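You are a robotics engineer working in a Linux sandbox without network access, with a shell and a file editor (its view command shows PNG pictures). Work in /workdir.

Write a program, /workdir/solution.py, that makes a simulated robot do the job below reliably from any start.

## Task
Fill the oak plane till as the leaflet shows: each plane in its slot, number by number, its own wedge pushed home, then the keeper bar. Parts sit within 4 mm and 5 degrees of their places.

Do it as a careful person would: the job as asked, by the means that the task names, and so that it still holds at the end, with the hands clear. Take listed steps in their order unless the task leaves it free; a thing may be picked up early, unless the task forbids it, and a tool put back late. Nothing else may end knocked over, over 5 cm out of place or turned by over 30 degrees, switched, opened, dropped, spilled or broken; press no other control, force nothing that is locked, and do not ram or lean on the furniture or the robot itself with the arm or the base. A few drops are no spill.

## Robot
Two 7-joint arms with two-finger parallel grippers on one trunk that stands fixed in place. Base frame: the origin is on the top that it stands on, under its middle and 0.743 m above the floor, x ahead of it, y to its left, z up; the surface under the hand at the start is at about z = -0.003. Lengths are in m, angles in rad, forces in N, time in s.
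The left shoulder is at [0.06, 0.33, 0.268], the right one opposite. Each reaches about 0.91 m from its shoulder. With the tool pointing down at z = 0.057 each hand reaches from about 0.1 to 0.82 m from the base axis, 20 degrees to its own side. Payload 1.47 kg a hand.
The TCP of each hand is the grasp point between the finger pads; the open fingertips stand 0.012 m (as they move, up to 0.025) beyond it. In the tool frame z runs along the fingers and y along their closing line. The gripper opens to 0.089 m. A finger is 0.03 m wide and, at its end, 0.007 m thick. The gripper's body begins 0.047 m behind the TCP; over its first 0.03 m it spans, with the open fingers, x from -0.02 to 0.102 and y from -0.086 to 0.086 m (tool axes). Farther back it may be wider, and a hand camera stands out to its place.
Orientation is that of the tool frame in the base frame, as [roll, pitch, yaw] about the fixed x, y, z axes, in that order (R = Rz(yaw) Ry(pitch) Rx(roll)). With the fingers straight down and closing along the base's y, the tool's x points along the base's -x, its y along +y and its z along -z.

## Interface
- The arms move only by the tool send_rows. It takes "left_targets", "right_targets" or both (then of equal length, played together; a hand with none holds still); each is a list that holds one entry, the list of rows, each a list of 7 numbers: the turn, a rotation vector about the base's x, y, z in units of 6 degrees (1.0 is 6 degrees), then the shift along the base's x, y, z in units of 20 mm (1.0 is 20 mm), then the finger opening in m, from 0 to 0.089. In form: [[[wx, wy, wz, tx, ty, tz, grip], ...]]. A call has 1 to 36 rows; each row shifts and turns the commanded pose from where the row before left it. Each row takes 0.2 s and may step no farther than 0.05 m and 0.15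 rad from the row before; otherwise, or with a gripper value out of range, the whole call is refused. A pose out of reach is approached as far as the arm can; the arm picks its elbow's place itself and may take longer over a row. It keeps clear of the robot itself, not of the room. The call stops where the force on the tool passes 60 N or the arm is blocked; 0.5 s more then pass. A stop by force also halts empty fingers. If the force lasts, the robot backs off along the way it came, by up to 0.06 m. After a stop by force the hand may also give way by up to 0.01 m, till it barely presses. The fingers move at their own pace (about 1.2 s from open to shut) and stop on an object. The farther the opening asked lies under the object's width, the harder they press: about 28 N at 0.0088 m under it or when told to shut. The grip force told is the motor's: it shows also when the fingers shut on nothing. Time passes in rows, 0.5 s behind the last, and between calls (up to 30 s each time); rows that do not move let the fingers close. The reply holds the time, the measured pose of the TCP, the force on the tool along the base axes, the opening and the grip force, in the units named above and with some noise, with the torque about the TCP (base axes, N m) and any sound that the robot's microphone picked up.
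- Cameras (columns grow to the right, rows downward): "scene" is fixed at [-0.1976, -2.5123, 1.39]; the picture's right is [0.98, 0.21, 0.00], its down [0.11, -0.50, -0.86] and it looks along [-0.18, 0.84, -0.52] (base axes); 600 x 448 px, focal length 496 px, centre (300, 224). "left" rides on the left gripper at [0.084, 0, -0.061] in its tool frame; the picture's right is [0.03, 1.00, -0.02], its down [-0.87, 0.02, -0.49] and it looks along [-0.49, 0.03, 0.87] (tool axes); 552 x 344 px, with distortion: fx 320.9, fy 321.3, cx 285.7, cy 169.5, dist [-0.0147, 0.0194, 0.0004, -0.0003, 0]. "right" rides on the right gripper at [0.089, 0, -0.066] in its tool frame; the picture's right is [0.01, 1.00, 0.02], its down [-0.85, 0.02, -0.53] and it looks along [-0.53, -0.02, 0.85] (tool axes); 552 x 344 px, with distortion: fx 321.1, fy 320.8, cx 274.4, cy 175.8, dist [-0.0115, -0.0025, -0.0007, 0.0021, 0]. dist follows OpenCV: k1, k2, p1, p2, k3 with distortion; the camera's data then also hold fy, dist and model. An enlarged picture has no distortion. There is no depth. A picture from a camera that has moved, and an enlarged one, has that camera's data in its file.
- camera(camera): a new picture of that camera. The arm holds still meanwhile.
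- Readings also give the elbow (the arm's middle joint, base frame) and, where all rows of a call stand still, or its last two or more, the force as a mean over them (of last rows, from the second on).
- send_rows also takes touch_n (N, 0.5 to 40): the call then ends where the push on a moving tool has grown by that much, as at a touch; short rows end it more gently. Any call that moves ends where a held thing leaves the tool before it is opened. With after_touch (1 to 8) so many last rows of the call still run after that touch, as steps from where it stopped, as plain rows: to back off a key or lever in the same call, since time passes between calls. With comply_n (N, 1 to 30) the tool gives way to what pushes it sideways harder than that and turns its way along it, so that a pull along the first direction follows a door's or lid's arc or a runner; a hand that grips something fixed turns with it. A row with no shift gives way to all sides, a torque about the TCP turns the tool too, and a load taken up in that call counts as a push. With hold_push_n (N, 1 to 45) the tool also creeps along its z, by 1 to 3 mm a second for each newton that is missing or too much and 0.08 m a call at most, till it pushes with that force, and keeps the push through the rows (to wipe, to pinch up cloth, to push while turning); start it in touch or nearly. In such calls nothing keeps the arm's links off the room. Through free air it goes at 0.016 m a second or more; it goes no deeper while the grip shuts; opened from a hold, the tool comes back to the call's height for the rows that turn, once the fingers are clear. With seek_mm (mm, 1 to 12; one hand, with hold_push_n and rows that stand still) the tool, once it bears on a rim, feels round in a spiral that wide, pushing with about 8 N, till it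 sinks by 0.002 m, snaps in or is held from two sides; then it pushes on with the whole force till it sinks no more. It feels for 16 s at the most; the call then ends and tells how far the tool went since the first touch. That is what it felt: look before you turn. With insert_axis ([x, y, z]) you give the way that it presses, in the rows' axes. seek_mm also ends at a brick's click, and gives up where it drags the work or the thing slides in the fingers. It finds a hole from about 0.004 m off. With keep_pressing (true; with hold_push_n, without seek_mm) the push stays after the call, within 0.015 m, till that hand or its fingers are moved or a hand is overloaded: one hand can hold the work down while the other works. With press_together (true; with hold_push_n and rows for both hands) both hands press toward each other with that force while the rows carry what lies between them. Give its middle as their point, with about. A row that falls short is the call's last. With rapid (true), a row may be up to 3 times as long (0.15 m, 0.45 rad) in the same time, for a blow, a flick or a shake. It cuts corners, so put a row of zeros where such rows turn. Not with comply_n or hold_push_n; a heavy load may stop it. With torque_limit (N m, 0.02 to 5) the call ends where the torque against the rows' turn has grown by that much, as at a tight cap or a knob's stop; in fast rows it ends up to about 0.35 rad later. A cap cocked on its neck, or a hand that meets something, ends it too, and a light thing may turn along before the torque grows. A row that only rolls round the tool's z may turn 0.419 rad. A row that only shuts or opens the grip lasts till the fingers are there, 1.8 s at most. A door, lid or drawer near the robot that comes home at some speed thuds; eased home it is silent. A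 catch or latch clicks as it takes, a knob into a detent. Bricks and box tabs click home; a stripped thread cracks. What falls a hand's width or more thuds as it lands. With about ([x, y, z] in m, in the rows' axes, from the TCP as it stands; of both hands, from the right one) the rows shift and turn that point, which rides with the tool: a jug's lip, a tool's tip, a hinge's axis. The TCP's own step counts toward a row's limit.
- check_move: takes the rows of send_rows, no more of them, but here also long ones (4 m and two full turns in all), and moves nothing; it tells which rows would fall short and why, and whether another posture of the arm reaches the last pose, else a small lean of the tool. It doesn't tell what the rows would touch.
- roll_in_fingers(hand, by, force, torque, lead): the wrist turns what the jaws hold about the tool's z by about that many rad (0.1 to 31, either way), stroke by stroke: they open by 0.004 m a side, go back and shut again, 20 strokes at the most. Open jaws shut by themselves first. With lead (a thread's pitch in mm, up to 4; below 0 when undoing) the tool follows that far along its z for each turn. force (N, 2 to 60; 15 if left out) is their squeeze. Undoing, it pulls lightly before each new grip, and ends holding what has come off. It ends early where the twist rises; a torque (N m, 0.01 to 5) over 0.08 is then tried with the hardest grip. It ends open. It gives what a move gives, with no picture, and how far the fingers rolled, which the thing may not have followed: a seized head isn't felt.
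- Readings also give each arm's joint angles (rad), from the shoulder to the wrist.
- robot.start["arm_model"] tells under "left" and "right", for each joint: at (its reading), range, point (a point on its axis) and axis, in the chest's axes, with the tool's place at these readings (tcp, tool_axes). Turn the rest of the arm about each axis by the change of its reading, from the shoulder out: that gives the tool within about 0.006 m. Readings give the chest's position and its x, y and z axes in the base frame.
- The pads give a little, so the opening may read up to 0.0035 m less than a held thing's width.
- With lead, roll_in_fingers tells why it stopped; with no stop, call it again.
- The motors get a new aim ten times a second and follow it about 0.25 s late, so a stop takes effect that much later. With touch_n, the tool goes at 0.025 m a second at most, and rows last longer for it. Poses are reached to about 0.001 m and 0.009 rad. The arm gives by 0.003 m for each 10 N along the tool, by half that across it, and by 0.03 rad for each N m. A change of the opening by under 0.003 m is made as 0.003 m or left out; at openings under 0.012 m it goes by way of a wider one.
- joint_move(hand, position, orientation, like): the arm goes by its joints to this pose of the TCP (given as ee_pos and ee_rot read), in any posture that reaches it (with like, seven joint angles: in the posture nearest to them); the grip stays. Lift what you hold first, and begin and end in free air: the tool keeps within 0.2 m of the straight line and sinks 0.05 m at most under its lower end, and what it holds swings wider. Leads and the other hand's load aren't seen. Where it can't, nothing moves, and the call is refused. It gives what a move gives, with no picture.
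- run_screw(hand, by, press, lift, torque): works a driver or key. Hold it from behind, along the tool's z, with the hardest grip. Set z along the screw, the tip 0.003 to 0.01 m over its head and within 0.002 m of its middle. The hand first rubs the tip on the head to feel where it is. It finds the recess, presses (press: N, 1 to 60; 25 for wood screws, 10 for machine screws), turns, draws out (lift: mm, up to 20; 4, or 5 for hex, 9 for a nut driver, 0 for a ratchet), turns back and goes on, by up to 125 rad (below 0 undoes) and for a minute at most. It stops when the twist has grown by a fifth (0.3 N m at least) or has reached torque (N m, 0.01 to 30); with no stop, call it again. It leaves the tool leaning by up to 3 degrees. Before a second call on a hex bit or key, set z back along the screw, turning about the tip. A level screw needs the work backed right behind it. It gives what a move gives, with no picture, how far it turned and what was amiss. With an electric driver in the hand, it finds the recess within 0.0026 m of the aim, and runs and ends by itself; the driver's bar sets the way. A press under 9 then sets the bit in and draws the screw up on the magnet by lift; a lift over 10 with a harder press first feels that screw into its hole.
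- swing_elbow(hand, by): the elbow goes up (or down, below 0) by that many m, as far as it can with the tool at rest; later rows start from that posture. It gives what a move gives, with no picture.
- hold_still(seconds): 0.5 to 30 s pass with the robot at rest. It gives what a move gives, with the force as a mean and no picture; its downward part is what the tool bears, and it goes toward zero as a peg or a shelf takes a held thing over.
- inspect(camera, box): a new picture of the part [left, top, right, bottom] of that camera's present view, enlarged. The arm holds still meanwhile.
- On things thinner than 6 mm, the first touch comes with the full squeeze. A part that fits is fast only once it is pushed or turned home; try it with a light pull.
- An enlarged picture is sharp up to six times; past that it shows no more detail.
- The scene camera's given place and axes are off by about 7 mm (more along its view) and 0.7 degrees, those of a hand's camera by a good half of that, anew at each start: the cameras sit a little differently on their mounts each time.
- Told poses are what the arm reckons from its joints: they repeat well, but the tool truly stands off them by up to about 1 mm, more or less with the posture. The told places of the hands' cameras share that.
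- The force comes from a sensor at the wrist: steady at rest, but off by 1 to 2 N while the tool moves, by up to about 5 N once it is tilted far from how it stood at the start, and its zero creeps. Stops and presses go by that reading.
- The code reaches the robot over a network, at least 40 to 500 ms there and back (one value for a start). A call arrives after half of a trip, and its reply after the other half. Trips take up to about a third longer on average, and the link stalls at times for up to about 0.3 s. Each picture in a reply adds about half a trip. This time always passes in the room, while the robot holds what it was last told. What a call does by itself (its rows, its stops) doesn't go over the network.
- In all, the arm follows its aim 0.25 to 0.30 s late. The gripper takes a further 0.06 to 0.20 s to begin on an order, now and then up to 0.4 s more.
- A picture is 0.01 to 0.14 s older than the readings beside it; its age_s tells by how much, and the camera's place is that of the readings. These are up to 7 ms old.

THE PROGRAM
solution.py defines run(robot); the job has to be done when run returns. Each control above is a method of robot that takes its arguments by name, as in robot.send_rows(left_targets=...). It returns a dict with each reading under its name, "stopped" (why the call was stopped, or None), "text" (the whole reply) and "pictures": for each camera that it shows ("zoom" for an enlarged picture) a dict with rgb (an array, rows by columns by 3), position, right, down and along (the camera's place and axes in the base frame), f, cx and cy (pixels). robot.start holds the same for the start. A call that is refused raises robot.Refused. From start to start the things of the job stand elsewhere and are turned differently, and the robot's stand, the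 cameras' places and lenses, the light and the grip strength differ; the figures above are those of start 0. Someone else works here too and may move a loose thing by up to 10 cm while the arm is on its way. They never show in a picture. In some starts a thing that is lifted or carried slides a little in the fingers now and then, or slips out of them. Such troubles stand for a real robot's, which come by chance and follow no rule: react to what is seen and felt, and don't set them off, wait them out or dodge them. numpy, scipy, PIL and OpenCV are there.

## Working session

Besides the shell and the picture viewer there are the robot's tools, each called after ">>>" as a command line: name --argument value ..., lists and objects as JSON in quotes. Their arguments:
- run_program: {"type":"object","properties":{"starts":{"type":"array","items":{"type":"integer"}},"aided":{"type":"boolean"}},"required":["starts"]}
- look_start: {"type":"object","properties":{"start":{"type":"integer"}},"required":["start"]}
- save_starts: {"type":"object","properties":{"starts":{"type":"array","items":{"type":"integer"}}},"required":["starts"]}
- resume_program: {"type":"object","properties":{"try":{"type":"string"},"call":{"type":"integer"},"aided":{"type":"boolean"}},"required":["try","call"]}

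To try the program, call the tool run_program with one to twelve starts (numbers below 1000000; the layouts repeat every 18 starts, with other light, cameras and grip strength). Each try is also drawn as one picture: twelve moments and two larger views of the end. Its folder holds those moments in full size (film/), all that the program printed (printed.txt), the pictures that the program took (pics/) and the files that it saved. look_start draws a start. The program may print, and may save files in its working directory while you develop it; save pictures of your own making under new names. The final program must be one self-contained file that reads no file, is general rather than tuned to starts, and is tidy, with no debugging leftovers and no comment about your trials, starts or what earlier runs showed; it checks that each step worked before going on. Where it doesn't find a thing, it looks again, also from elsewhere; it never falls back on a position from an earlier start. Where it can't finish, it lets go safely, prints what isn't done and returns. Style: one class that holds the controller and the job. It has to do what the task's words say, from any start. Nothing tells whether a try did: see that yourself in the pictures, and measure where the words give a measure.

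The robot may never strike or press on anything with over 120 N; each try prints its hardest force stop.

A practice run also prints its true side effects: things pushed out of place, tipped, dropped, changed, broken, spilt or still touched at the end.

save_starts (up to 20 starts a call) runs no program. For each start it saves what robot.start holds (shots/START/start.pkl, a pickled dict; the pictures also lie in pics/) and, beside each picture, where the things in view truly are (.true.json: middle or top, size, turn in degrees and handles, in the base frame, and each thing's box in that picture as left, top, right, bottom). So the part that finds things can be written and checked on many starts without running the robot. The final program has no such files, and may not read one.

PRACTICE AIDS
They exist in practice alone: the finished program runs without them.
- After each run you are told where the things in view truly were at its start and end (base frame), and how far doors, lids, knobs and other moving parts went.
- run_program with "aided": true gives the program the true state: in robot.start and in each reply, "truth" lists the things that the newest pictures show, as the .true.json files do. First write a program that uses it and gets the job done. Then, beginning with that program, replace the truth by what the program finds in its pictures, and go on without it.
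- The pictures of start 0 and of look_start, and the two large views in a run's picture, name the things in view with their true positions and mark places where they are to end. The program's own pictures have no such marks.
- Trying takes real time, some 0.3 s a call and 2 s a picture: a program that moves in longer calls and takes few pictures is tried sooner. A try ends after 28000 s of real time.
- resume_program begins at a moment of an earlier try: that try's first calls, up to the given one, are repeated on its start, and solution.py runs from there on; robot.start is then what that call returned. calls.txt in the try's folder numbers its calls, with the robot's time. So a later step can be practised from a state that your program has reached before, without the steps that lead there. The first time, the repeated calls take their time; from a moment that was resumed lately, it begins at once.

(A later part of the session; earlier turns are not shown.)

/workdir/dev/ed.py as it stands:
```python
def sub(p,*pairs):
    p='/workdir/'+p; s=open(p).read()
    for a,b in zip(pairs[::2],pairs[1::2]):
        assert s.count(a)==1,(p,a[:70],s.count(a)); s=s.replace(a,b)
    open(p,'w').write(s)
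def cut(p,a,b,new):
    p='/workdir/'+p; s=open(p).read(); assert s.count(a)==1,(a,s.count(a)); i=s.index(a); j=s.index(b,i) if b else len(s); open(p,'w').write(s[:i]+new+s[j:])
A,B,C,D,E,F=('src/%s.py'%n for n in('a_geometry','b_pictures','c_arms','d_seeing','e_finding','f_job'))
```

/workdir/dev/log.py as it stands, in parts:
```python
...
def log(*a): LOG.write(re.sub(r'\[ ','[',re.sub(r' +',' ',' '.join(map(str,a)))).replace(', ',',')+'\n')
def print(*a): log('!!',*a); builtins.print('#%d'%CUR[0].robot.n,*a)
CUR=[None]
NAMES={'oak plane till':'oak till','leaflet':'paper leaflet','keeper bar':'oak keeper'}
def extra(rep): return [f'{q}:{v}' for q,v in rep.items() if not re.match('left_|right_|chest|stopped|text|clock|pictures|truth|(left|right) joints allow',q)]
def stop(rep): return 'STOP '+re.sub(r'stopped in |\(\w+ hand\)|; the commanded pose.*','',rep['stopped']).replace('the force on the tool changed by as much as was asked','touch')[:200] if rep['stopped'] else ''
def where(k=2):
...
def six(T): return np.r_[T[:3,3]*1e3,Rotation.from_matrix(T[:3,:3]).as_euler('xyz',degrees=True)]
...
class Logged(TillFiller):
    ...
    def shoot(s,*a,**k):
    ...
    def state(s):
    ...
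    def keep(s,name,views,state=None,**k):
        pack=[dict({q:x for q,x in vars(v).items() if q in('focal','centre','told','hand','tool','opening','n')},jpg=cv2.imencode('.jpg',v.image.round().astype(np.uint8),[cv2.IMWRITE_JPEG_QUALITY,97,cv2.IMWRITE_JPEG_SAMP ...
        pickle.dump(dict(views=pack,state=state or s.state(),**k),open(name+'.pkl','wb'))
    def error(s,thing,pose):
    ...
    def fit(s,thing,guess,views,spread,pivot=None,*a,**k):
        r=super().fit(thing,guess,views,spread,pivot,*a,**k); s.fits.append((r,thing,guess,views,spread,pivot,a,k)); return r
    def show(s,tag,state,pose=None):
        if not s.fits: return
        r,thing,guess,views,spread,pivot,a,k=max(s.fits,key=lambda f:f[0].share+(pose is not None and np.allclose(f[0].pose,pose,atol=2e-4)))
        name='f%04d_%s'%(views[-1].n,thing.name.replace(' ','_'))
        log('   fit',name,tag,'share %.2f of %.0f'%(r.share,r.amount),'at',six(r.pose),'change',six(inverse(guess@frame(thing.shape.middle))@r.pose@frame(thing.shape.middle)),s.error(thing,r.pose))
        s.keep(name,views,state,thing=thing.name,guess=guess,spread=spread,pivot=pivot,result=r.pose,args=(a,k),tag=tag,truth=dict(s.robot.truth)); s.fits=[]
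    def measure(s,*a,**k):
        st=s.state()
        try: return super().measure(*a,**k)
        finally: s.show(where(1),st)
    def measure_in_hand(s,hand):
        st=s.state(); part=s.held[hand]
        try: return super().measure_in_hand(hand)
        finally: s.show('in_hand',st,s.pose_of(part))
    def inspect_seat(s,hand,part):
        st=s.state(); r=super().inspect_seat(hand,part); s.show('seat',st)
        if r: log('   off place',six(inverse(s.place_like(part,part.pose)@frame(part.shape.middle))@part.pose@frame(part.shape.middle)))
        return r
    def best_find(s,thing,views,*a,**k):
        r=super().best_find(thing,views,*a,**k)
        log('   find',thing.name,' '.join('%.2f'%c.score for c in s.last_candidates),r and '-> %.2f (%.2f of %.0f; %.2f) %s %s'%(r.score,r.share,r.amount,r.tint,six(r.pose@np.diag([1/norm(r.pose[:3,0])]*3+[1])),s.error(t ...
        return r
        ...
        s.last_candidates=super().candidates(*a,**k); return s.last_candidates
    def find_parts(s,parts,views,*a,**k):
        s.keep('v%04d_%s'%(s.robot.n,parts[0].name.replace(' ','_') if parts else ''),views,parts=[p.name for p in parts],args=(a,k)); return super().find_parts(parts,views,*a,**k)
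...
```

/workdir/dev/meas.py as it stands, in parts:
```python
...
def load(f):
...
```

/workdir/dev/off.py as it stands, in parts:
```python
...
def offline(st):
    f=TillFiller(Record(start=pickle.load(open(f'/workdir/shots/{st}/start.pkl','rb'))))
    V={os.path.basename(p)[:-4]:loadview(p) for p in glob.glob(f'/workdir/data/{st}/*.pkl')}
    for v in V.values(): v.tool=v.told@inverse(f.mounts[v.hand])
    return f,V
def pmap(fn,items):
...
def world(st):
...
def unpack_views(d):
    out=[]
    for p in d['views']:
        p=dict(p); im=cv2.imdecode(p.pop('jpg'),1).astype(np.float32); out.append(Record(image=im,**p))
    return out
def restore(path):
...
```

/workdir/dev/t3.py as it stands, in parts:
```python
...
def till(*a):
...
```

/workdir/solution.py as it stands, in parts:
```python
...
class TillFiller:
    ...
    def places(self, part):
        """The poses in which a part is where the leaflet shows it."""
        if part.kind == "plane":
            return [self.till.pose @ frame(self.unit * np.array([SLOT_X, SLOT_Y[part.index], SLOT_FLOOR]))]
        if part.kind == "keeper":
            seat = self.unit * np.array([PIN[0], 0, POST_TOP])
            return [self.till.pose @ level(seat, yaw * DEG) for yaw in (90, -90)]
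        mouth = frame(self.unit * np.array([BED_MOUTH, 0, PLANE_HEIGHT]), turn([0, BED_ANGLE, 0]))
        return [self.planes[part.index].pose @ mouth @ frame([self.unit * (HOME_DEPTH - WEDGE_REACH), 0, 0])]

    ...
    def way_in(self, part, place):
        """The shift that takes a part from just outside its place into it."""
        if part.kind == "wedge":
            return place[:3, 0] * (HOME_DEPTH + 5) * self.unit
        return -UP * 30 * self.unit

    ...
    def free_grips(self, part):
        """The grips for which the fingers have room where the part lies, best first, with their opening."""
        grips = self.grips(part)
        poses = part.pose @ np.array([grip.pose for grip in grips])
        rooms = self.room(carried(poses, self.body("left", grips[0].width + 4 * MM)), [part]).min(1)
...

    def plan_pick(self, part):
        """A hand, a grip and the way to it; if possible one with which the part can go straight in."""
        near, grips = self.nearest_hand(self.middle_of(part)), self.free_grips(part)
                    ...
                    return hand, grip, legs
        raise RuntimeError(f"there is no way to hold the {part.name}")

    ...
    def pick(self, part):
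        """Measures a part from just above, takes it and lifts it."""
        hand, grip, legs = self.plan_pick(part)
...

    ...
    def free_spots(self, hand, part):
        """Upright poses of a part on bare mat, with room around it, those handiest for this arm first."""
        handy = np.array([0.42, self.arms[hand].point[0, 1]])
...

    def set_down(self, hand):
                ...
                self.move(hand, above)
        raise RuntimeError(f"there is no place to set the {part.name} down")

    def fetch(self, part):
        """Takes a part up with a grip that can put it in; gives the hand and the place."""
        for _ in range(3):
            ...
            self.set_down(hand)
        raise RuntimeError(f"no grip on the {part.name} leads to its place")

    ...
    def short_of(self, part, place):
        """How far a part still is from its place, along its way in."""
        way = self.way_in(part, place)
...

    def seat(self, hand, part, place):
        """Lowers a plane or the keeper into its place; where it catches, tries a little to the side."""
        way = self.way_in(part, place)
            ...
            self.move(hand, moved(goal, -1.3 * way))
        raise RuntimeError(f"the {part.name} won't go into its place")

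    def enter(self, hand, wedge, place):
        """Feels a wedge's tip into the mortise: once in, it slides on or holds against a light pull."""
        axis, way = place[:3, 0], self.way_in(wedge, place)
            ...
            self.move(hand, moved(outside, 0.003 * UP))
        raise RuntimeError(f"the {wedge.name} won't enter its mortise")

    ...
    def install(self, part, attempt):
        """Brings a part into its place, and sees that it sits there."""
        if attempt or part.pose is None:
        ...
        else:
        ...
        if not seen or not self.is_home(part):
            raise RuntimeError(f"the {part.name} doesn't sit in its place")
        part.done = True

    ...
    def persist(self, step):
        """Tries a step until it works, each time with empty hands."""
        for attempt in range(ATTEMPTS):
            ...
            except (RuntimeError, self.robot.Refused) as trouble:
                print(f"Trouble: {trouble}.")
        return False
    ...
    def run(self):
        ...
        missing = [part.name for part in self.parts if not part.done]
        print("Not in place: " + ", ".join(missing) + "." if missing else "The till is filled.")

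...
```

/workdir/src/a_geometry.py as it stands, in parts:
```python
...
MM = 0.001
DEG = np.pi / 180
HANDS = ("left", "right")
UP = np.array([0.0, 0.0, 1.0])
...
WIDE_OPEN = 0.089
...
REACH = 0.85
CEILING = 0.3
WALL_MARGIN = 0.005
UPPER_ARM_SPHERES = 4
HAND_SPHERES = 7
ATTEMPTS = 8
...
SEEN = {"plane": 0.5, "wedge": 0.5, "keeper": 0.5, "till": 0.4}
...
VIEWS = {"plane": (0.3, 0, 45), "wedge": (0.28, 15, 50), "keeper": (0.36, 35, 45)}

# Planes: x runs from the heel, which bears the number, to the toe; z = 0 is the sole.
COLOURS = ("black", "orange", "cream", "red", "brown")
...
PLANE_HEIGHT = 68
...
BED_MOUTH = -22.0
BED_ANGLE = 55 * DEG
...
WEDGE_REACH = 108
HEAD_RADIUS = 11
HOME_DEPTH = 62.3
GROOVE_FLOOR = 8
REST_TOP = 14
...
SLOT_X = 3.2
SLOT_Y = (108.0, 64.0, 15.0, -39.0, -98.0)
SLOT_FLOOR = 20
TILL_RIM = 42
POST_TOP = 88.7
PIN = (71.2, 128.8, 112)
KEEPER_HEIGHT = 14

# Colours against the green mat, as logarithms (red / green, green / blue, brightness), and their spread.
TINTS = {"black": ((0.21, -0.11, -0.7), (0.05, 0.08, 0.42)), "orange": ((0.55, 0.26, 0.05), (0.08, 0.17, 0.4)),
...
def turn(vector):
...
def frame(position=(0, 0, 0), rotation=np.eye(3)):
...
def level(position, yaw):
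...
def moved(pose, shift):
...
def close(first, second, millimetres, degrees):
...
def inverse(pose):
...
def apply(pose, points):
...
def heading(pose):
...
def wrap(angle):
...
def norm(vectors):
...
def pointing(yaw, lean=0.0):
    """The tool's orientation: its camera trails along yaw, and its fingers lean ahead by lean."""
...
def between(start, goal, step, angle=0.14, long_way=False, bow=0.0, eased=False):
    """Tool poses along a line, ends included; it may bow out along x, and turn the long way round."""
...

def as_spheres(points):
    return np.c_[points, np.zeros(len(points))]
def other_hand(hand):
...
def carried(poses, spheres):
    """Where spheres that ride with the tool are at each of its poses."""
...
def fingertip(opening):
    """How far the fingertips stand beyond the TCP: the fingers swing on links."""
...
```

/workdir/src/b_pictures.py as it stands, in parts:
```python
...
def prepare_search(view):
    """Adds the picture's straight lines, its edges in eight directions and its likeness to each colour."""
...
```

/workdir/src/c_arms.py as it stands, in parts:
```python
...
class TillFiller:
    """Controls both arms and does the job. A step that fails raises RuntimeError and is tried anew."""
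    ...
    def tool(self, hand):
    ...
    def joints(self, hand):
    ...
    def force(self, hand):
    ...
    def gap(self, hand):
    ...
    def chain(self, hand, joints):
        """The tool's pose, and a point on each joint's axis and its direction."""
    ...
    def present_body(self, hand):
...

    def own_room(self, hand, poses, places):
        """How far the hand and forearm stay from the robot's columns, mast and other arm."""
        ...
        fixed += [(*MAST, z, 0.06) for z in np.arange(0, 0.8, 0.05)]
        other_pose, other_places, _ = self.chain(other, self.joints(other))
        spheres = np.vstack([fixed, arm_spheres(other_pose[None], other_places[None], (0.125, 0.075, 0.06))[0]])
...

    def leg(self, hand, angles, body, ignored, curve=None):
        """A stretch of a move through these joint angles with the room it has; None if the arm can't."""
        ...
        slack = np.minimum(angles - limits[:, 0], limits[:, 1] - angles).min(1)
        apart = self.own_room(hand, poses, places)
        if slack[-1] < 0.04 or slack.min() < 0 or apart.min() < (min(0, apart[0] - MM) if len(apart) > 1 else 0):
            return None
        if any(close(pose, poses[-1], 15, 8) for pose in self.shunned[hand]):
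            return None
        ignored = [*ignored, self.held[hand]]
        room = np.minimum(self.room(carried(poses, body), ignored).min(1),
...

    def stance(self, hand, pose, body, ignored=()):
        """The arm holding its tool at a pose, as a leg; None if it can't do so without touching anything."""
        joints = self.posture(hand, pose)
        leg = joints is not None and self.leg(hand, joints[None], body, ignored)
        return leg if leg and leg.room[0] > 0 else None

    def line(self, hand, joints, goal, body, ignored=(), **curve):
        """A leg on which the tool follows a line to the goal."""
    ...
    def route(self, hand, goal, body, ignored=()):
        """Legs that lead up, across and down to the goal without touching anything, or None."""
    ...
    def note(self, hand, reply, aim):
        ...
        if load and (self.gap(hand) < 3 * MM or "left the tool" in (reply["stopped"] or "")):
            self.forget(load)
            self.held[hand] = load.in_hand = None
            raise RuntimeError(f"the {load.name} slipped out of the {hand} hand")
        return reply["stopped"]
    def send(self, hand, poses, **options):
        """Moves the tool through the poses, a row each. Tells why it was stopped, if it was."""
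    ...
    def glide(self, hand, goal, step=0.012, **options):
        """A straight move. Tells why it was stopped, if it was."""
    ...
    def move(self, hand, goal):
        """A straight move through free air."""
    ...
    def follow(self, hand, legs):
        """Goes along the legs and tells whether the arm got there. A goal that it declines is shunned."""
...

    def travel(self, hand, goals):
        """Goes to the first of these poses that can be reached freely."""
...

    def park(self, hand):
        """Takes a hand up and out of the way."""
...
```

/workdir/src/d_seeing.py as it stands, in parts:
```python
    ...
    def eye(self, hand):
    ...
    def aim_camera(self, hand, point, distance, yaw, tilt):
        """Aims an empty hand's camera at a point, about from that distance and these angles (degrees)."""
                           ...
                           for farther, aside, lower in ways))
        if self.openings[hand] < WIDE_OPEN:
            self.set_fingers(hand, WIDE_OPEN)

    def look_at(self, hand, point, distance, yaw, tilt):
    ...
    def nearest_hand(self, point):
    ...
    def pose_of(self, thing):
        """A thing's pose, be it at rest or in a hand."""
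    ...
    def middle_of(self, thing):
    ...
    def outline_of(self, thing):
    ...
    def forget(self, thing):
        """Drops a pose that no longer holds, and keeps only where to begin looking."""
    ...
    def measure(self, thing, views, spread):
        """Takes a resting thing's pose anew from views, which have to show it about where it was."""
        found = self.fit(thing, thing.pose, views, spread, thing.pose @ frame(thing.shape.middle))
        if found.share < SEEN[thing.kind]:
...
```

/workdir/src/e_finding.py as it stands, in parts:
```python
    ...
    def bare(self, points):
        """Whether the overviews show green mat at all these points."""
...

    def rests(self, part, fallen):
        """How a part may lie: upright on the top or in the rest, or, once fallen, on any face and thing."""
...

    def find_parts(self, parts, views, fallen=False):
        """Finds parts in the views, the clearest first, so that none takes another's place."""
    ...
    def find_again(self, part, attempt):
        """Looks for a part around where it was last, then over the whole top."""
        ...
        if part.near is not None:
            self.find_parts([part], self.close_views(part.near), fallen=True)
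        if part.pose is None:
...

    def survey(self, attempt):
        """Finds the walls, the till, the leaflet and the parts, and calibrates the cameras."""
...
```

```bash
cd /workdir && cat > src/f_job.py <<'E'

    # ------------------------------------------------------------ where parts belong and how to hold them

    def places(self, part):
        """The poses in which a part is where the leaflet shows it."""
        if part.kind == "plane":
            return [self.till.pose @ frame(self.unit * np.array([SLOT_X, SLOT_Y[part.index], SLOT_FLOOR]))]
        if part.kind == "keeper":
            seat = self.unit * np.array([PIN[0], 0, POST_TOP])
            return [self.till.pose @ level(seat, yaw * DEG) for yaw in (90, -90)]
        mouth = frame(self.unit * np.array([BED_MOUTH, 0, PLANE_HEIGHT]), turn([0, BED_ANGLE, 0]))
        return [self.planes[part.index].pose @ mouth @ frame([self.unit * (HOME_DEPTH - WEDGE_REACH), 0, 0])]

    def place_like(self, part, pose):
        return min(self.places(part), key=lambda place: abs(place - pose).sum())

    def way_in(self, part):
        """The shift that takes a part from just outside its place into it."""
        if part.kind == "wedge":
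            return self.places(part)[0][:3, 0] * (HOME_DEPTH + 5) * self.unit
        return -UP * 30 * self.unit

    def short_of(self, part):
        """How far a part still is from its place, along its way in."""
        way = self.way_in(part)
        return (apply(self.places(part)[0], part.shape.middle) - self.middle_of(part)) @ way / norm(way)

    def is_in(self, part, short=2.5 * MM):
        """Whether a part is in its place, or on its way in by no more than short."""
        way, middle, pose = self.way_in(part), frame(part.shape.middle), self.pose_of(part)
        pushed = moved(pose, way / norm(way) * np.clip(self.short_of(part), -3 * MM, short))
        return self.short_of(part) < short and close(pushed @ middle, self.place_like(part, pose) @ middle, 3, 3.5)

    def grips(self, part):
        """Ways to hold a part, best first: the tool's pose in its frame, and how little each is liked.

        The roll tells from which side the tool comes; only a final grip can put the part in.
        """
        grips = []
        for roll in (0, 90, -90, 180):
            side = frame(rotation=turn([roll * DEG, 0, 0]))
            points = part.shape.points @ side[:3, :3]
            alongs, leans, depths = GRIPS["blade" if roll and part.kind == "wedge" else part.kind]
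            for along, lean, depth, yaw in itertools.product(alongs, leans, depths, (0, np.pi)):
                across = points[abs(points[:, 0] - along * self.unit) < 16 * MM, 1]
                width = across.max() - across.min()
                lowest = max(points[:, 2].max() - depth * self.unit, points[:, 2].min() + 2.5 * MM)
                tip, sine, cosine = fingertip(width), np.sin(lean * DEG), np.cos(lean * DEG)
                position = [along * self.unit - (tip - 12 * MM) * sine, across.min() + width / 2,
                            lowest + (tip - 3 * MM) * cosine + (13 * abs(sine) + 3) * MM]
                grips.append(Record(pose=side @ frame(position, turn([0, -lean * DEG, 0]) @ pointing(yaw)), what=(along, lean, depth, round(yaw), roll),
                                    width=width, roll=roll, cost=alongs[along] + leans[lean] + depths[depth],
                                    final=not roll and (part.kind != "wedge" or (along < 10 and lean > 0 and yaw > 0))))
        return sorted(grips, key=lambda grip: grip.cost)

    def free_grips(self, part):
        """The grips for which the fingers have room where the part lies, best first, with their opening."""
        free = []
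        for grip in self.grips(part):
            grasp = part.pose @ grip.pose
            if grasp[2, 2] < -0.6 and abs(grasp[2, 1]) < 0.75:
                room = self.room(carried(grasp[None], self.body("left", grip.width + 4 * MM)), [part]).min()
                grip.opening = min(grip.width + 4 * MM + min(1.2 * room, 10 * MM), WIDE_OPEN)
                grip.cost += max(0, 6 - room / MM) / 2.5 + abs(grip.roll) / 15
                free += [grip] * int(room > MM)
        return sorted(free, key=lambda grip: grip.cost)

    def partners(self, part, grip):
        """The grips, a quarter turn nearer to upright, with which the other hand can take a part over."""
        first = carried(grip.pose[None], self.body("right", min(grip.width + 8 * MM, WIDE_OPEN)))[0]
        for other in sorted(self.grips(part), key=lambda other: not other.final):
            if abs(other.roll) == abs(grip.roll) - 90:
                other.opening = min(other.width + 14 * MM, WIDE_OPEN)
                second = carried(other.pose[None], self.body("right", other.opening))[0]
                if (norm(first[:, None, :3] - second[:, :3]) - first[:, None, 3] - second[:, 3]).min() > 8 * MM:
                    yield other

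    def reachable_place(self, hand, part, grip):
        """A place of the part into which this hand can put it with this grip, and the wrist's angle there."""
        body, found = self.body(hand, grip.width + 6 * MM), []
        for place in self.places(part) if grip.final else ():
            inside, outside = (self.stance(hand, pose @ grip.pose, body, [part])
                               for pose in (place, moved(place, HOVER * UP - self.way_in(part))))
            if inside and outside:
                found.append(Record(place=place, wrist=inside.joints[6]))
        return min(found, key=lambda option: abs(option.wrist), default=None)

    def pick_options(self, hand, part, grips, direct):
        """The grips that a hand can reach and go on with, each with the way to it and its cost."""
        for grip in grips:
            grasp, body = part.pose @ grip.pose, self.body(hand, grip.opening)
            there = self.stance(hand, grasp, body, [part])
            target = there and self.reachable_place(hand, part, grip)
            if not there or (direct and not target) or (grip.roll and not any(self.partners(part, grip))):
                continue
            legs = self.route(hand, moved(grasp, 0.1 * way_out(grasp)), body)
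            last = legs and self.line(hand, legs[-1].joints, grasp, body, [part])
            if last and last.room.min() > 0:
                twist = abs(target.wrist - there.joints[6]) if target else 0
                yield Record(grip=grip, legs=legs, cost=grip.cost + 0.3 * twist)

    def plan_pick(self, part):
        """A hand, a grip and the way to it; if possible one with which the part can go straight in."""
        near, grips = self.nearest_hand(self.middle_of(part)), self.free_grips(part)
        for direct, hand in itertools.product((True, False), (near, other_hand(near))):
            suited = [grip for grip in grips if grip.final or not direct]
            if suited:
                self.park(other_hand(hand))
            options = list(itertools.islice(self.pick_options(hand, part, suited, direct), 3))
            if options:
                best = min(options, key=lambda option: option.cost)
                return hand, best.grip, best.legs
        self.forget(part)
        raise RuntimeError(f"there is no way to hold the {part.name}")

    # ------------------------------------------------------------ picking up and letting go

    def close_on(self, hand, part, grip):
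        """Brings the open fingers round a part from just outside, and shuts them on it."""
        grasp = self.pose_of(part) @ grip.pose
        outside = moved(grasp, 0.04 * way_out(grasp))
        play = 3 * MM if part.kind == "wedge" and grip.roll % 180 else MM + 0.01 * grip.width
        self.move(hand, outside)
        if not self.glide(hand, grasp, touch_n=6) or close(self.tool(hand), grasp, 4, 2):
            self.set_fingers(hand, 0)
            if abs(self.gap(hand) + 0.2 * MM - grip.width) < play:
                part.in_hand = inverse(self.tool(hand)) @ self.pose_of(part)
                part.in_hand[1, 3] = inverse(grip.pose)[1, 3]
                self.held = {hand: part, other_hand(hand): None}
                return
            self.set_fingers(hand, grip.opening)
        self.glide(hand, outside)
        if not any(self.held.values()):
            self.forget(part)
        raise RuntimeError(f"the fingers didn't get round the {part.name}")

    def pick(self, part):
        """Measures a part from just above, takes it and lifts it."""
        hand, grip, legs = self.plan_pick(part)
        self.set_fingers(hand, grip.opening)
        if not self.follow(hand, legs):
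            raise RuntimeError(f"the {hand} arm can't get at the {part.name}")
        self.measure(part, [self.shoot(hand, self.outline_of(part))], (3, 3, 0.5, 0, 0, 2))
        self.close_on(hand, part, grip)
        self.move(hand, moved(self.aims[hand], 0.04 * UP))
        return hand, grip

    def let_go(self, hand):
        """Opens the fingers a little and draws them away from a part that is borne otherwise."""
        part = self.held[hand]
        if part:
            part.pose, self.held[hand] = self.pose_of(part), None
        self.set_fingers(hand, self.gap(hand) + 7 * MM)
        self.glide(hand, moved(self.aims[hand], 0.06 * way_out(self.aims[hand])))

    def meetings(self, giver, part, grip):
        """Poses of a held part in mid air, near and low ones first, each with a grip for the other hand."""
        here, taker = self.middle_of(part), other_hand(giver)
        spots = itertools.product((0.3, 0.38, 0.46), np.arange(-0.3, 0.45, 0.1), self.top + np.array([0.12, 0.19, 0.26]))
        others = list(itertools.islice(self.partners(part, grip), 40))
        for spot, yaw, roll in itertools.product(sorted(spots, key=lambda spot: norm(spot - here) + spot[2]),
                                                 (0, 180, 35, -35, 145, -145), {other.roll for other in others}):
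            slant = turn([-(grip.roll / 2 if abs(grip.roll) == 90 else 1.5 * roll) * DEG, 0, 0])
            pose = level(spot, yaw * DEG) @ frame(rotation=slant) @ frame(-part.shape.middle)
            giving = self.stance(giver, pose @ inverse(part.in_hand), self.present_body(giver))
            for other in others[::3] if giving else ():
                body = self.body(taker, other.opening)
                if other.roll == roll and self.stance(taker, pose @ other.pose, body, [part], giving.joints):
                    yield pose, other
                    break

    def hand_over(self, giver, grip):
        """Passes a part that lay on its side to the other hand; gives that hand and its grip."""
        part, taker = self.held[giver], other_hand(giver)
        for pose, other in self.meetings(giver, part, grip):
            self.park(taker)
            self.set_fingers(taker, other.opening)
            grasp = pose @ other.pose
            if self.go(giver, pose @ inverse(part.in_hand)) and self.go(taker, moved(grasp, 0.08 * way_out(grasp))):
                self.measure_in_hand(giver, [self.shoot(hand, self.outline_of(part)) for hand in HANDS])
                self.close_on(taker, part, other)
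                self.let_go(giver)
                self.park(giver)
                return taker, other
        raise RuntimeError(f"the hands can't meet to turn the {part.name}")

    def free_spots(self, hand, part):
        """Upright poses of a part on bare mat, with room around it, those handiest for this arm first."""
        handy = (np.array([0.42, self.arms[hand].point[0, 1]]) + self.middle_of(part)[:2]) / 2
        grid = sorted(itertools.product(np.arange(0.18, 0.66, 0.04), np.arange(-0.6, 0.7, 0.04)),
                      key=lambda spot: norm(spot - handy))
        around = np.array(list(itertools.product(np.linspace(-0.5, 0.5, 9), (-0.5, 0, 0.5), (0,))))
        around = around * (part.shape.size + 0.07)
        yaws = sorted(np.arange(-180, 180, 30) * DEG, key=lambda yaw: abs(wrap(yaw - heading(self.pose_of(part)))))
        for spot, yaw in itertools.product(grid, yaws):
            pose = level([*spot, self.top], yaw)
            points = apply(pose, around)
            if self.room(as_spheres(points + 0.02 * UP), [part]).min() > 0.02 and self.bare(points):
                yield pose @ frame(part.shape.middle * [-1, -1, 0])

    def set_down(self, hand):
        """Puts the held part on the mat, where it can be taken anew with a good grip."""
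        part = self.held[hand]
        self.park(other_hand(hand))
        body, grip = self.body(hand, min(self.gap(hand) + 8 * MM, WIDE_OPEN)), inverse(part.in_hand)
        wanted = [good for good in self.grips(part) if good.final][:2]
        face = min(self.rests(part, (0,)), key=lambda rest: (rest @ grip)[2, 2])
        for upright in self.free_spots(hand, part):
            pose = moved(upright, -self.top * UP) @ face
            if (self.stance(hand, pose @ grip, body, [part])
                    and any(self.stance(hand, upright @ good.pose, body, [part]) for good in wanted)
                    and self.go(hand, moved(pose @ grip, 0.045 * UP))):
                self.glide(hand, moved(pose @ grip, -0.01 * UP), 0.004, touch_n=6)
                self.let_go(hand)
                part.pose = pose
                return
        raise RuntimeError(f"there is no place to set the {part.name} down")

    def fetch(self, part):
        """Takes a part up with a grip that can put it in; gives the hand and the place."""
        for _ in range(3):
            hand, grip = self.pick(part)
            while grip.roll:
                hand, grip = self.hand_over(hand, grip)
            target = self.reachable_place(hand, part, grip)
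            if target:
                return hand, target.place
            self.set_down(hand)
        raise RuntimeError(f"no grip on the {part.name} leads to its place")

    # ------------------------------------------------------------ putting in

    def watch(self, hand, part):
        """Aims a free hand's camera at a part's place from that hand's side."""
        distance, aside, tilt = VIEWS[part.kind]
        point = apply(self.places(part)[0], part.shape.middle) - self.way_in(part) / 2
        side = np.sign(self.arms[hand].point[0, 1])
        self.aim_camera(hand, point, distance, heading(self.till.pose) / DEG - side * (90 + aside), tilt)

    def shoot_place(self, hand, part):
        points = apply(self.places(part)[0], part.shape.points)
        if self.held[hand] is None:
            points = np.vstack([points, points - self.way_in(part) + HOVER * UP])
        return self.shoot(hand, points, 0.02)

    def measure_place(self, part, views):
        """Measures the till anew, for a wedge also its plane, and ties the views to what was measured."""
        holder = self.planes[part.index] if part.kind == "wedge" else self.till
        self.measure(self.till, views, (2, 2, 0.2, 0, 0, 0.5))
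        if holder is not self.till:
            self.measure(holder, views, (1, 0.4, 0.1, 0, 0, 0.2))
        for view in views:
            self.register(view, holder)

    def sight(self, hand, part):
        """Measures a held part against its place with both cameras, and gives that place."""
        views = [self.shoot_place(side, part) for side in HANDS]
        self.measure_place(part, views)
        self.measure_in_hand(hand, views)
        return self.place_like(part, self.pose_of(part))

    def seat(self, hand, part):
        """Lowers a plane or the keeper into its place; where it catches, tries a little to the side."""
        way = self.way_in(part)
        for along, across in ((0, 0), (0, 0), (2.5, 0), (-2.5, 0), (0, 2), (0, -2)):
            goal = self.sight(hand, part) @ frame([along * MM, across * MM, 0]) @ inverse(part.in_hand)
            self.glide(hand, moved(goal, -way), touch_n=8)
            self.glide(hand, moved(goal, 0.2 * way), 0.004, touch_n=8)
            if self.short_of(part) > 4 * MM:
                self.sight(hand, part)
            if self.short_of(part) < 4 * MM:
                return
            self.move(hand, moved(goal, -1.3 * way))
        raise RuntimeError(f"the {part.name} won't go into its place")

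    def enter(self, hand, wedge):
        """Feels a wedge's tip into the mortise: once in, it slides on or holds against a light pull."""
        def line_up(across):
            place = self.sight(hand, wedge)
            goal = moved(place @ frame([0, across * MM, 2.5 * MM]), -self.way_in(wedge)) @ inverse(wedge.in_hand)
            self.send(hand, [*between(self.aims[hand], goal, 0.012)[1:], goal, goal])
            return goal, place[:3, 0], place[:3, 2]

        line_up(0)
        for offset in (0, 1.3, -1.3, 0, 2.6, -2.6):
            outside, axis, off_bed = line_up(offset)
            unloaded = self.force(hand)
            if self.glide(hand, moved(outside, 0.02 * axis - 0.002 * off_bed), 0.0015, touch_n=6):
                self.send(hand, [moved(self.aims[hand], -0.004 * axis)] * 3)
                if (self.force(hand) - unloaded) @ axis > 1.2:
                    return
            else:
                self.sight(hand, wedge)
                if self.is_in(wedge, (HOME_DEPTH - 5) * self.unit):
                    return
            self.glide(hand, moved(outside, 0.003 * UP), 0.004, touch_n=5)
        raise RuntimeError(f"the {wedge.name} won't enter its mortise")

    def drive(self, hand, wedge):
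        """Pushes an entered wedge down its bed, the last of the way slowly, as hard as the fingers hold it."""
        axis, start = self.places(wedge)[0][:3, 0], self.aims[hand]
        near, beyond = (moved(start, (self.short_of(wedge) + extra) * axis) for extra in (-0.004, 0.014))
        self.send(hand, [*between(start, near, 0.005)[1:], *between(near, beyond, 0.0015)[1:]], touch_n=22)
        self.send(hand, [moved(self.aims[hand], min(self.force(hand) @ axis, 0) * GIVE * axis)])

    def press(self, hand, wedge):
        """Presses a tight wedge home with the shut fingers on its head; tells whether the hand got at it."""
        place = self.places(wedge)[0]
        axis, head = place[:3, 0], apply(wedge.pose, [0, 0, HEAD_RADIUS * self.unit])
        way = (self.short_of(wedge) + 0.015) * axis
        self.set_fingers(hand, 0)
        for lean, yaw in itertools.product((35, 25, 15, 5), (np.pi, 0)):
            rotation = place[:3, :3] @ turn([0, -BED_ANGLE - lean * DEG, 0]) @ pointing(yaw)
            ready = frame(head - rotation[:, 2] * (fingertip(0) + HEAD_RADIUS * self.unit) - 0.015 * axis, rotation)
            if self.stance(hand, moved(ready, way), self.body(hand, 0), [wedge]) and self.go(hand, ready):
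                self.glide(hand, moved(ready, way + 0.016 * axis), 0.002, touch_n=40)
                self.move(hand, ready)
                return True
        return False

    def inspect_place(self, hand, part):
        """Takes a part's pose from a picture of its place if it is there or on its way in, else forgets it."""
        view = self.shoot_place(hand, part)
        self.measure_place(part, [view])
        place, way = self.places(part)[0], self.way_in(part)
        shares = np.arange(0, 0.95, 0.07) if part.kind == "wedge" else (0, 0.35, 0.7)
        spread = (2, 0.3, 0.7, 0, 0.7, 0.2) if part.kind == "wedge" else (1.5, 0.4, 3, 0.3, 2, 0.2)
        found = max((self.fit(part, moved(place, -share * way), [view], spread, place @ frame(part.shape.middle))
                     for share in shares), key=lambda found: found.share)
        if found.share > SEEN[part.kind]:
            part.pose = found.pose
        else:
            self.forget(part)

    def put_in(self, part):
        """Fetches a part and puts it into its place while the other hand watches."""
        hand, place = self.fetch(part)
        outside = moved(place, -self.way_in(part)) @ inverse(part.in_hand)
        self.travel(hand, [moved(outside, share * HOVER * UP) for share in (1, 0.6, 1.6)])
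        self.watch(other_hand(hand), part)
        if part.kind == "wedge":
            self.enter(hand, part)
            self.drive(hand, part)
        else:
            self.seat(hand, part)
        self.let_go(hand)
        self.inspect_place(other_hand(hand), part)

    def install(self, part, attempt):
        """Brings a part into its place, and sees that it sits there."""
        entered = (HOME_DEPTH if part.kind == "wedge" else 2.5) * self.unit
        if self.till.near is not None:
            self.find_till_again(attempt)
        if part.pose is None:
            self.find_again(part, attempt)
        if not self.is_in(part, entered):
            self.put_in(part)
        for hand in HANDS if part.kind == "wedge" else ():
            if part.pose is not None and self.is_in(part, entered) and self.short_of(part) > 1.5 * MM:
                self.park(other_hand(hand))
                if self.press(hand, part):
                    self.watch(hand, part)
                    self.inspect_place(hand, part)
        if part.pose is None or not self.is_in(part):
            self.forget(part)
            raise RuntimeError(f"the {part.name} doesn't sit in its place")
        if part.kind == "plane":
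            part.pose = self.places(part)[0]
        part.done = True

    # ------------------------------------------------------------ the job

    def empty_hands(self):
        for hand in HANDS:
            if self.held[hand]:
                self.set_down(hand)

    def persist(self, step):
        """Tries a step until it works, each time with empty hands."""
        for attempt in range(ATTEMPTS):
            try:
                self.empty_hands()
                step(attempt)
                return True
            except (RuntimeError, self.robot.Refused) as trouble:
                print(f"Trouble: {trouble}.")
        return False

    def stand_clear(self, _attempt):
        for hand in HANDS:
            self.park(hand)

    def run(self):
        if self.persist(self.survey):
            for part in self.parts:
                if not self.persist(partial(self.install, part)):
                    break
        self.persist(self.stand_clear)
        missing = [part.name for part in self.parts if not part.done]
        print("Not in place: " + ", ".join(missing) + "." if missing else "The till is filled.")


def run(robot):
    TillFiller(robot).run()
E
cd dev && python3 - <<'EOF'
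from ed import *
sub(A,'# Planes: x runs','''# How little a grip is liked: by its place along the part (mm), its lean (degrees) and its depth (mm).
GRIPS = {"plane": ({along: abs(along) / 20 for along in range(-60, 61, 12)},
                   {lean: abs(lean) / 10 for lean in range(-30, 31, 15)}, {24: 0, 18: 0.7, 13: 2.5}),
         "wedge": ({4: 0, 22: 2}, {lean: abs(lean - 50) / 10 for lean in range(-40, 51, 10)}, {13: 0}),
         "blade": ({40: 0, 55: 0.5, 70: 1.5}, {lean: abs(lean) / 20 for lean in range(-45, 31, 15)}, {13: 0, 8: 2}),
         "keeper": ({along: abs(along) / 12 for along in range(-80, 81, 20)},
                    {lean: abs(lean) / 8 for lean in range(-30, 31, 15)}, {18: 0, 9: 2})}

# Planes: x runs''','CEILING = 0.3\n','CEILING = 0.3\nHOVER = 0.022\nGIVE = 0.00025\n','def as_spheres(','''def way_out(tool):
    """The most upward direction in which the fingers slide off what lies between them."""
    way = UP - tool[2, 1] * tool[:3, 1]
    return way / norm(way)


def as_spheres(''')
sub(C,'def own_room(self, hand, poses, places):','def own_room(self, hand, poses, places, other_joints=None):',
'self.chain(other, self.joints(other))','self.chain(other, self.joints(other) if other_joints is None else other_joints)',
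'def leg(self, hand, angles, body, ignored, curve=None):','def leg(self, hand, angles, body, ignored, curve=None, other_joints=None):',
'apart = self.own_room(hand, poses, places)','apart = self.own_room(hand, poses, places, other_joints)',
'def stance(self, hand, pose, body, ignored=()):','def stance(self, hand, pose, body, ignored=(), other_joints=None):',
'self.leg(hand, joints[None], body, ignored)\n','self.leg(hand, joints[None], body, ignored, other_joints=other_joints)\n',
'''            self.forget(load)
            self.held[hand] = load.in_hand = None
''','''            self.forget(load)
            self.held[hand] = None
''')
cut(C,'    def travel(','    def park(','''    def go(self, hand, goal):
        """Goes to a pose if it can be reached freely, and tells whether it was."""
        legs = self.route(hand, goal, self.present_body(hand))
        return legs is not None and self.follow(hand, legs)

    def travel(self, hand, goals):
        """Goes to the first of these poses that can be reached freely."""
        if not any(self.go(hand, goal) for goal in goals):
            raise RuntimeError(f"the {hand} arm has no free way")

    def set_fingers(self, hand, opening):
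        if self.openings[hand] != opening:
            self.openings[hand] = float(np.clip(opening, 0, WIDE_OPEN))
            self.send(hand, [self.aims[hand]])

''')
sub(D,'''        if self.openings[hand] < WIDE_OPEN:
            self.set_fingers(hand, WIDE_OPEN)
''','''        self.set_fingers(hand, WIDE_OPEN)
''','spread, thing.pose @ frame(thing.shape.middle))','spread, level(self.middle_of(thing), heading(thing.pose)))')
cut(E,'    def rests(','    def find_parts','''    def rests(self, part, heights=None):
        """How a part may lie: upright on the top or in the rest, or else on any face at these heights (mm)."""
        if heights is None:
            return [frame((self.top + height * MM) * UP) for height in (0, GROOVE_FLOOR)[:1 + (part.kind == "wedge")]]
        back = turn([0, -10.5 * DEG * (part.kind == "wedge"), 0])
        faces = [np.eye(3), turn([np.pi / 2, 0, 0]), turn([-np.pi / 2, 0, 0]), turn([np.pi, 0, 0]) @ back]
        return [frame((self.top + height * self.unit - (part.shape.points @ face[2]).min()) * UP, face)
                for face in faces[:2 if part.kind == "keeper" else 4] for height in heights]

''')
s=open('/workdir/'+E).read().replace('fallen=False','heights=None').replace('fallen=True','FALLEN').replace(', fallen)',', heights)'); open('/workdir/'+E,'w').write(s)
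sub(A,'KEEPER_HEIGHT = 14\n','KEEPER_HEIGHT = 14\nFALLEN = (0, GROOVE_FLOOR, REST_TOP, TILL_RIM, SLOT_FLOOR + PLANE_HEIGHT)\n')
sub(E,'    def survey(','''    def find_till_again(self, attempt):
        self.till.near = None

    def survey(''')
# dev helpers
sub('dev/off.py',"    for v in V.values(): v.tool=v.told@inverse(f.mounts[v.hand])","    for v in V.values(): v.fingers=[(v.told@inverse(f.mounts[v.hand]),v.opening)]",
"out.append(Record(image=im,**p))","out.append(Record(image=im,**p))\n        if 'fingers' not in p: out[-1].fingers=[(p['tool'],p['opening'])]")
sub('dev/log.py',"'hand','tool','opening','n')","'hand','fingers','n')")
cut('dev/log.py','    def show(','    def best_find','''    def show(s,tag,state,pose=None):
        if not s.fits: return
        r,thing,guess,views,spread,pivot,a,k=max([f for f in s.fits if f[1] is s.fits[-1][1]],key=lambda f:f[0].share+(pose is not None and np.allclose(f[0].pose,pose,atol=2e-4)))
        name='f%04d_%s'%(views[-1].n,thing.name.replace(' ','_'))
        log('   fit',name,tag,'share %.2f of %.0f'%(r.share,r.amount),'change',six(inverse(guess@frame(thing.shape.middle))@r.pose@frame(thing.shape.middle)),s.error(thing,r.pose))
        s.keep(name,views,state,thing=thing.name,guess=guess,spread=spread,pivot=pivot,result=r.pose,args=(a,k),tag=tag,truth=dict(s.robot.truth)); s.fits=[]
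    def measure(s,*a,**k):
        st=s.state(); s.fits=[]
        try: return super().measure(*a,**k)
        finally: s.show(where(1),st)
    def register(s,view,thing):
        T=view.told; super().register(view,thing); M=thing.pose@frame(thing.shape.middle); log('    reg',view.hand[0],six(inverse(M)@view.told@inverse(T)@M),'%.2f of %.0f'%(s.fits[-1][0].share,s.fits[-1][0].amount)); s.fits=[]
    def measure_in_hand(s,hand,views):
        st=s.state(); part=s.held[hand]; s.fits=[]
        try: return super().measure_in_hand(hand,views)
        finally: s.show('in_hand',st,s.pose_of(part))
    def inspect_place(s,hand,part):
        super().inspect_place(hand,part); s.show('seat',s.state())
        if part.pose is not None: log('   off place',six(inverse(s.place_like(part,part.pose)@frame(part.shape.middle))@part.pose@frame(part.shape.middle)))
''')
EOF
cat > t11.py <<'E'
from off import *
def one(st):
    f=world(st); V=offline(st)[1]; f.overviews=[prepare_search(V[n]) for n in('r0','r1','r2','r3','l0','l1')]; out=[]
    f.measure=lambda *a:None; f.measure_in_hand=lambda *a:None; f.shoot=lambda *a:None
    pick=f.pick; follow=f.follow
    def p(part): h,g=pick(part); out.append('%s%s'%(h[0],','.join(map(str,g.what[:2]+g.what[3:4])))+(':%.0f'%((g.opening-g.width)*500) if g.opening-g.width<.01 else '')); return h,g
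    def fo(h,legs):
        if f.held[h]:
            z=apply(legs[0].goal@f.held[h].in_hand,f.held[h].shape.points)[:,2].min()
            out.append('%.0f%s'%(z*100,'H' if len(legs)>3 else 'b'*bool(legs[1].curve['bow'])+'L'*legs[1].curve['long_way']))
        return follow(h,legs)
    f.pick=p; f.follow=fo; t0=time.time()
    for part in f.parts:
        f.robot.width=part.shape.size[1]; t=time.time()
        try:
            h,place=f.fetch(part); o=other_hand(h); f.travel(h,[moved(place,HOVER*UP-f.way_in(part))@inverse(part.in_hand)]); f.watch(o,part)
            E=f.eye(o); d=norm(E[:3,3]-apply(place,part.shape.middle)+f.way_in(part)/2); tl=np.arccos(-E[2,2])/DEG-5; V0=VIEWS[part.kind]; yw=abs(wrap(np.arctan2(E[1,2],E[0,2])-heading(f.till.pose)))/DEG-90
            if abs(d-V0[0])>.02 or abs(tl-V0[2])>5 or abs(yw-V0[1])>10: out.append('{%.2f,%.0f,%.0f}'%(d,yw,tl))
            f.move(h,place@inverse(part.in_hand)); f.let_go(h)
            if part.kind=='wedge':
                f.robot.width=0
                if not any(f.park(other_hand(h)) or f.press(h,part) for h in HANDS): out.append('NOPRESS')
        except RuntimeError as e: out.append('<%s>'%e); f.held={h:None for h in HANDS}
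        part.pose=f.places(part)[0]; part.done=True; out.append('|' if time.time()-t<6 else '(%.0fs)|'%(time.time()-t))
    return '%d %.0fs '%(st,time.time()-t0)+' '.join(out)
print(*pmap(one,[int(a) for a in sys.argv[1:]] or range(18)),sep='\n')
E
python3 t11.py
```

```text
multiprocessing.pool.RemoteTraceback: 
"""
Traceback (most recent call last):
  File "/workdir/dev/t11.py", line 19, in one
    f.move(h,place@inverse(part.in_hand)); f.let_go(h)
                                           ~~~~~~~~^^^
  File "<string>", line 1435, in let_go
  File "<string>", line 855, in glide
  File "<string>", line 848, in send
  File "/workdir/dev/off.py", line 63, in send_rows
    T=frame(T[:3,3]+np.array(row[3:6])*.02,turn(np.array(row[:3])*6*DEG)@T[:3,:3]); q=s.f.track(h,q,[T])[0]
                                                                                      ~~~~~~~~~~~~~~~~~~^^^
TypeError: 'NoneType' object is not subscriptable
"""

The above exception was the direct cause of the following exception:

Traceback (most recent call last):
  File "/workdir/dev/t11.py", line 26, in <module>
    print(*pmap(one,[int(a) for a in sys.argv[1:]] or range(18)),sep='\n')
           ~~~~^^^^^^^^^^^^^^^^^^^^^^^^^^^^^^^^^^^^^^^^^^^^^^^^^
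  File "/workdir/dev/off.py", line 46, in pmap
    with mp.get_context('fork').Pool(2) as p: return p.map(fn,items,1)
                                                     ~~~~~^^^^^^^^^^^^
TypeError: 'NoneType' object is not subscriptable
```

```bash
cd /workdir/dev && python3 - <<'EOF'
from ed import *
sub(C,'''        if any(close(pose, poses[-1], 15, 8) for pose in self.shunned[hand]):
            return None
''','''        shoulder, elbow, wrist = places[-1, 1::2]
        stretch = norm(wrist - shoulder) / (norm(wrist - elbow) + norm(elbow - shoulder))
        if stretch > 0.96 or any(close(pose, poses[-1], 15, 8) for pose in self.shunned[hand]):
            return None
''')
EOF
python3 t11.py
```

```text
0 6s l0,0,3 15 | l0,0,3:4 15 | l0,15,3 15 | l0,0,3 15 | l0,15,3 15 | l4,40,3 17 | l4,10,3 17 | r4,30,3:4 17b | l4,20,3 17 | l4,30,3 17 | r0,-15,3 10H |
1 5s l0,-15,3 14 | l0,-15,3 12 | l0,15,0 12 | l0,0,0 12 | l0,-15,3 14 | r4,20,3 16 | l4,20,3 16 | l4,30,3 16 | l4,10,3 16 | l4,50,3 17 | r0,15,0 9 |
2 6s l0,0,3 12bL | l0,15,0 15L | l0,0,3 12 | l0,15,0 12L | l12,0,3 12 | r4,40,3:5 17 | l4,50,3 17 | r4,-20,3 10 r4,50,3 17 | l4,20,3 17 | l4,30,3 17 | r0,15,0 10 |
3 5s l0,0,0 15 | l0,0,0 12b | l12,0,3 12b | l-24,0,0 15L | l0,0,3 15 | l4,10,3 18 | <there is no way to hold the orange wedge> | r4,20,3 18b | l4,10,3 18 | l4,30,3 18 | r0,0,3 10H |
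4 8s l-24,0,3 14L | l0,0,3 14 | l0,0,0 12bL | l0,0,3 12H | l0,-15,3 14 | l4,50,3 17 NOPRESS | r4,30,3 17L <the right arm has no free way> | <the right arm has no free way> | <the right arm has no free way> | <the right arm has no free way> | <the right arm has no free way> |
5 7s l12,0,3 15 | l0,-15,0 15 | l36,0,3:4 12b | l0,0,3 15 | l12,0,3 15 | r4,-20,3 10L r4,50,3 18bL | r4,10,3:5 18 | r4,20,3 18b | l4,10,3 18 | l4,10,3 18 | r0,0,0 10H |
6 11s l0,0,0:3 15 | l0,0,0 12b | l0,0,3 12H | r0,0,3 15 | l-24,15,0 15 | r4,-30,0 10 r4,50,3 20H | r4,-30,3 10 r4,50,3 20H | r4,-20,0 10 r4,50,3 20H | r4,-30,0 10 r4,50,3 20H | r4,-30,3 10 r4,50,3 20H | r0,0,3 10b |
7 5s l-24,0,3 14 | l0,0,3 23 | l0,0,3 14 | l0,0,0 14L | l0,0,3 14 | l4,10,3 16 | r4,50,3 17 | r4,50,3 17 | l4,20,3 16 | l4,20,3 16 | r0,-15,3 9H |
8 8s l0,-15,3 15 | l0,15,0 15 | l12,-15,0 12b | l0,0,3 12b | l0,0,0:5 15 | r4,-30,3 10 r4,20,3 17 | l4,20,3 17 | r4,-30,3 10 r4,50,3 17 | r4,-20,0 10L r4,50,3 17 | r4,20,3 17 | r0,15,0 10 |
9 7s l0,-15,3:5 14 | l0,-30,0 12 | l0,0,0 14L | l0,0,0 12b | l0,0,3 14 | r4,-20,3 9 r4,50,3 17 | l4,30,3 17 | r4,-20,3 9 r4,40,3 17 | l4,10,3 16 | l4,10,3 16 | r0,-30,3 9H {0.36,55,45} |
10 8s l24,0,3:3 12 | <there is no way to hold the orange plane> | l0,-15,0 12 | l0,-15,3 12 | l0,0,0 12 | r4,-10,3 10 r4,50,3 17 | l4,40,3 17 | r4,50,3 17 | l4,20,3 17 | l4,20,3 17 | r0,0,3 12b |
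11 8s l-48,-15,0 14 | l0,0,0:4 14 | l-24,0,3 14 | l12,-15,3 12b | l0,-15,3 14 | r4,-20,3 9 r4,50,3 18b | l4,10,3 17 | r4,-20,3 9 r4,50,3 18b | r4,-20,3 9 r4,50,3 18H | r4,10,3 17 | r0,0,3 9H |
12 6s l0,-15,3 14 | l12,0,3 14 | l0,0,3 23 | l0,-15,3:4 12b | l0,0,0 14L | l4,20,3 17 | r4,50,3:3 18 | r4,10,3 17 | l4,10,3 17 | l4,40,3 17 | r0,0,3 9H |
13 9s l0,0,3:3 14 | l24,0,3 12b | l0,0,3 23 | l0,0,3 12b | l0,0,3 14 | r4,-20,3 9 r4,50,3 20H | r4,-20,0 9 r4,50,3:4 18b | r4,40,3:4 18 | r4,-20,3 9 r4,50,3 18b | r4,-20,3 9 r4,50,3 18 | r0,0,0 9H |
14 8s l0,-15,3 23 | l12,0,0 12b | l0,0,3 15 | l24,0,3 12b | l36,-15,3 15 | r4,50,3 17 | r4,50,3 17 | r4,50,3 17 | r4,50,0:5 <there is no place to set the red wedge down> | r4,40,3 17 | r0,0,0 10H |
15 7s l0,0,3 14 | l0,-15,3 12b | l0,0,3 14 | l0,-30,3 12b | l0,15,0 14bL | r4,-20,3 9 r4,10,3 17 | l4,10,3 17 | r4,50,3 18 | l4,10,3 17 | l4,10,3 17 | r0,0,3 14b |
16 16s l0,-15,3 14 | l-60,0,0 14L l0,-15,3 9 (6s)| l24,0,3 14 | l0,0,3 14 | l0,30,0 <there is no place to set the brown plane down> | l4,40,3 17 NOPRESS | l4,40,3 17 NOPRESS | r4,30,3 17b <the right arm has no free way> | <the right arm has no free way> | <the right arm has no free way> | <the right arm has no free way> |
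17 8s l0,0,0:3 14 | l24,0,3 14 | l0,0,3 14 | l0,0,0:3 14 | l-24,0,3 14 | r4,10,3 17 | l4,20,3:3 17 | r4,-30,3 9 r4,20,3 17b | r4,-30,0 9 r4,50,3 17b | r4,-20,0 9L r4,50,3 20 | r20,-15,3 9H |
```

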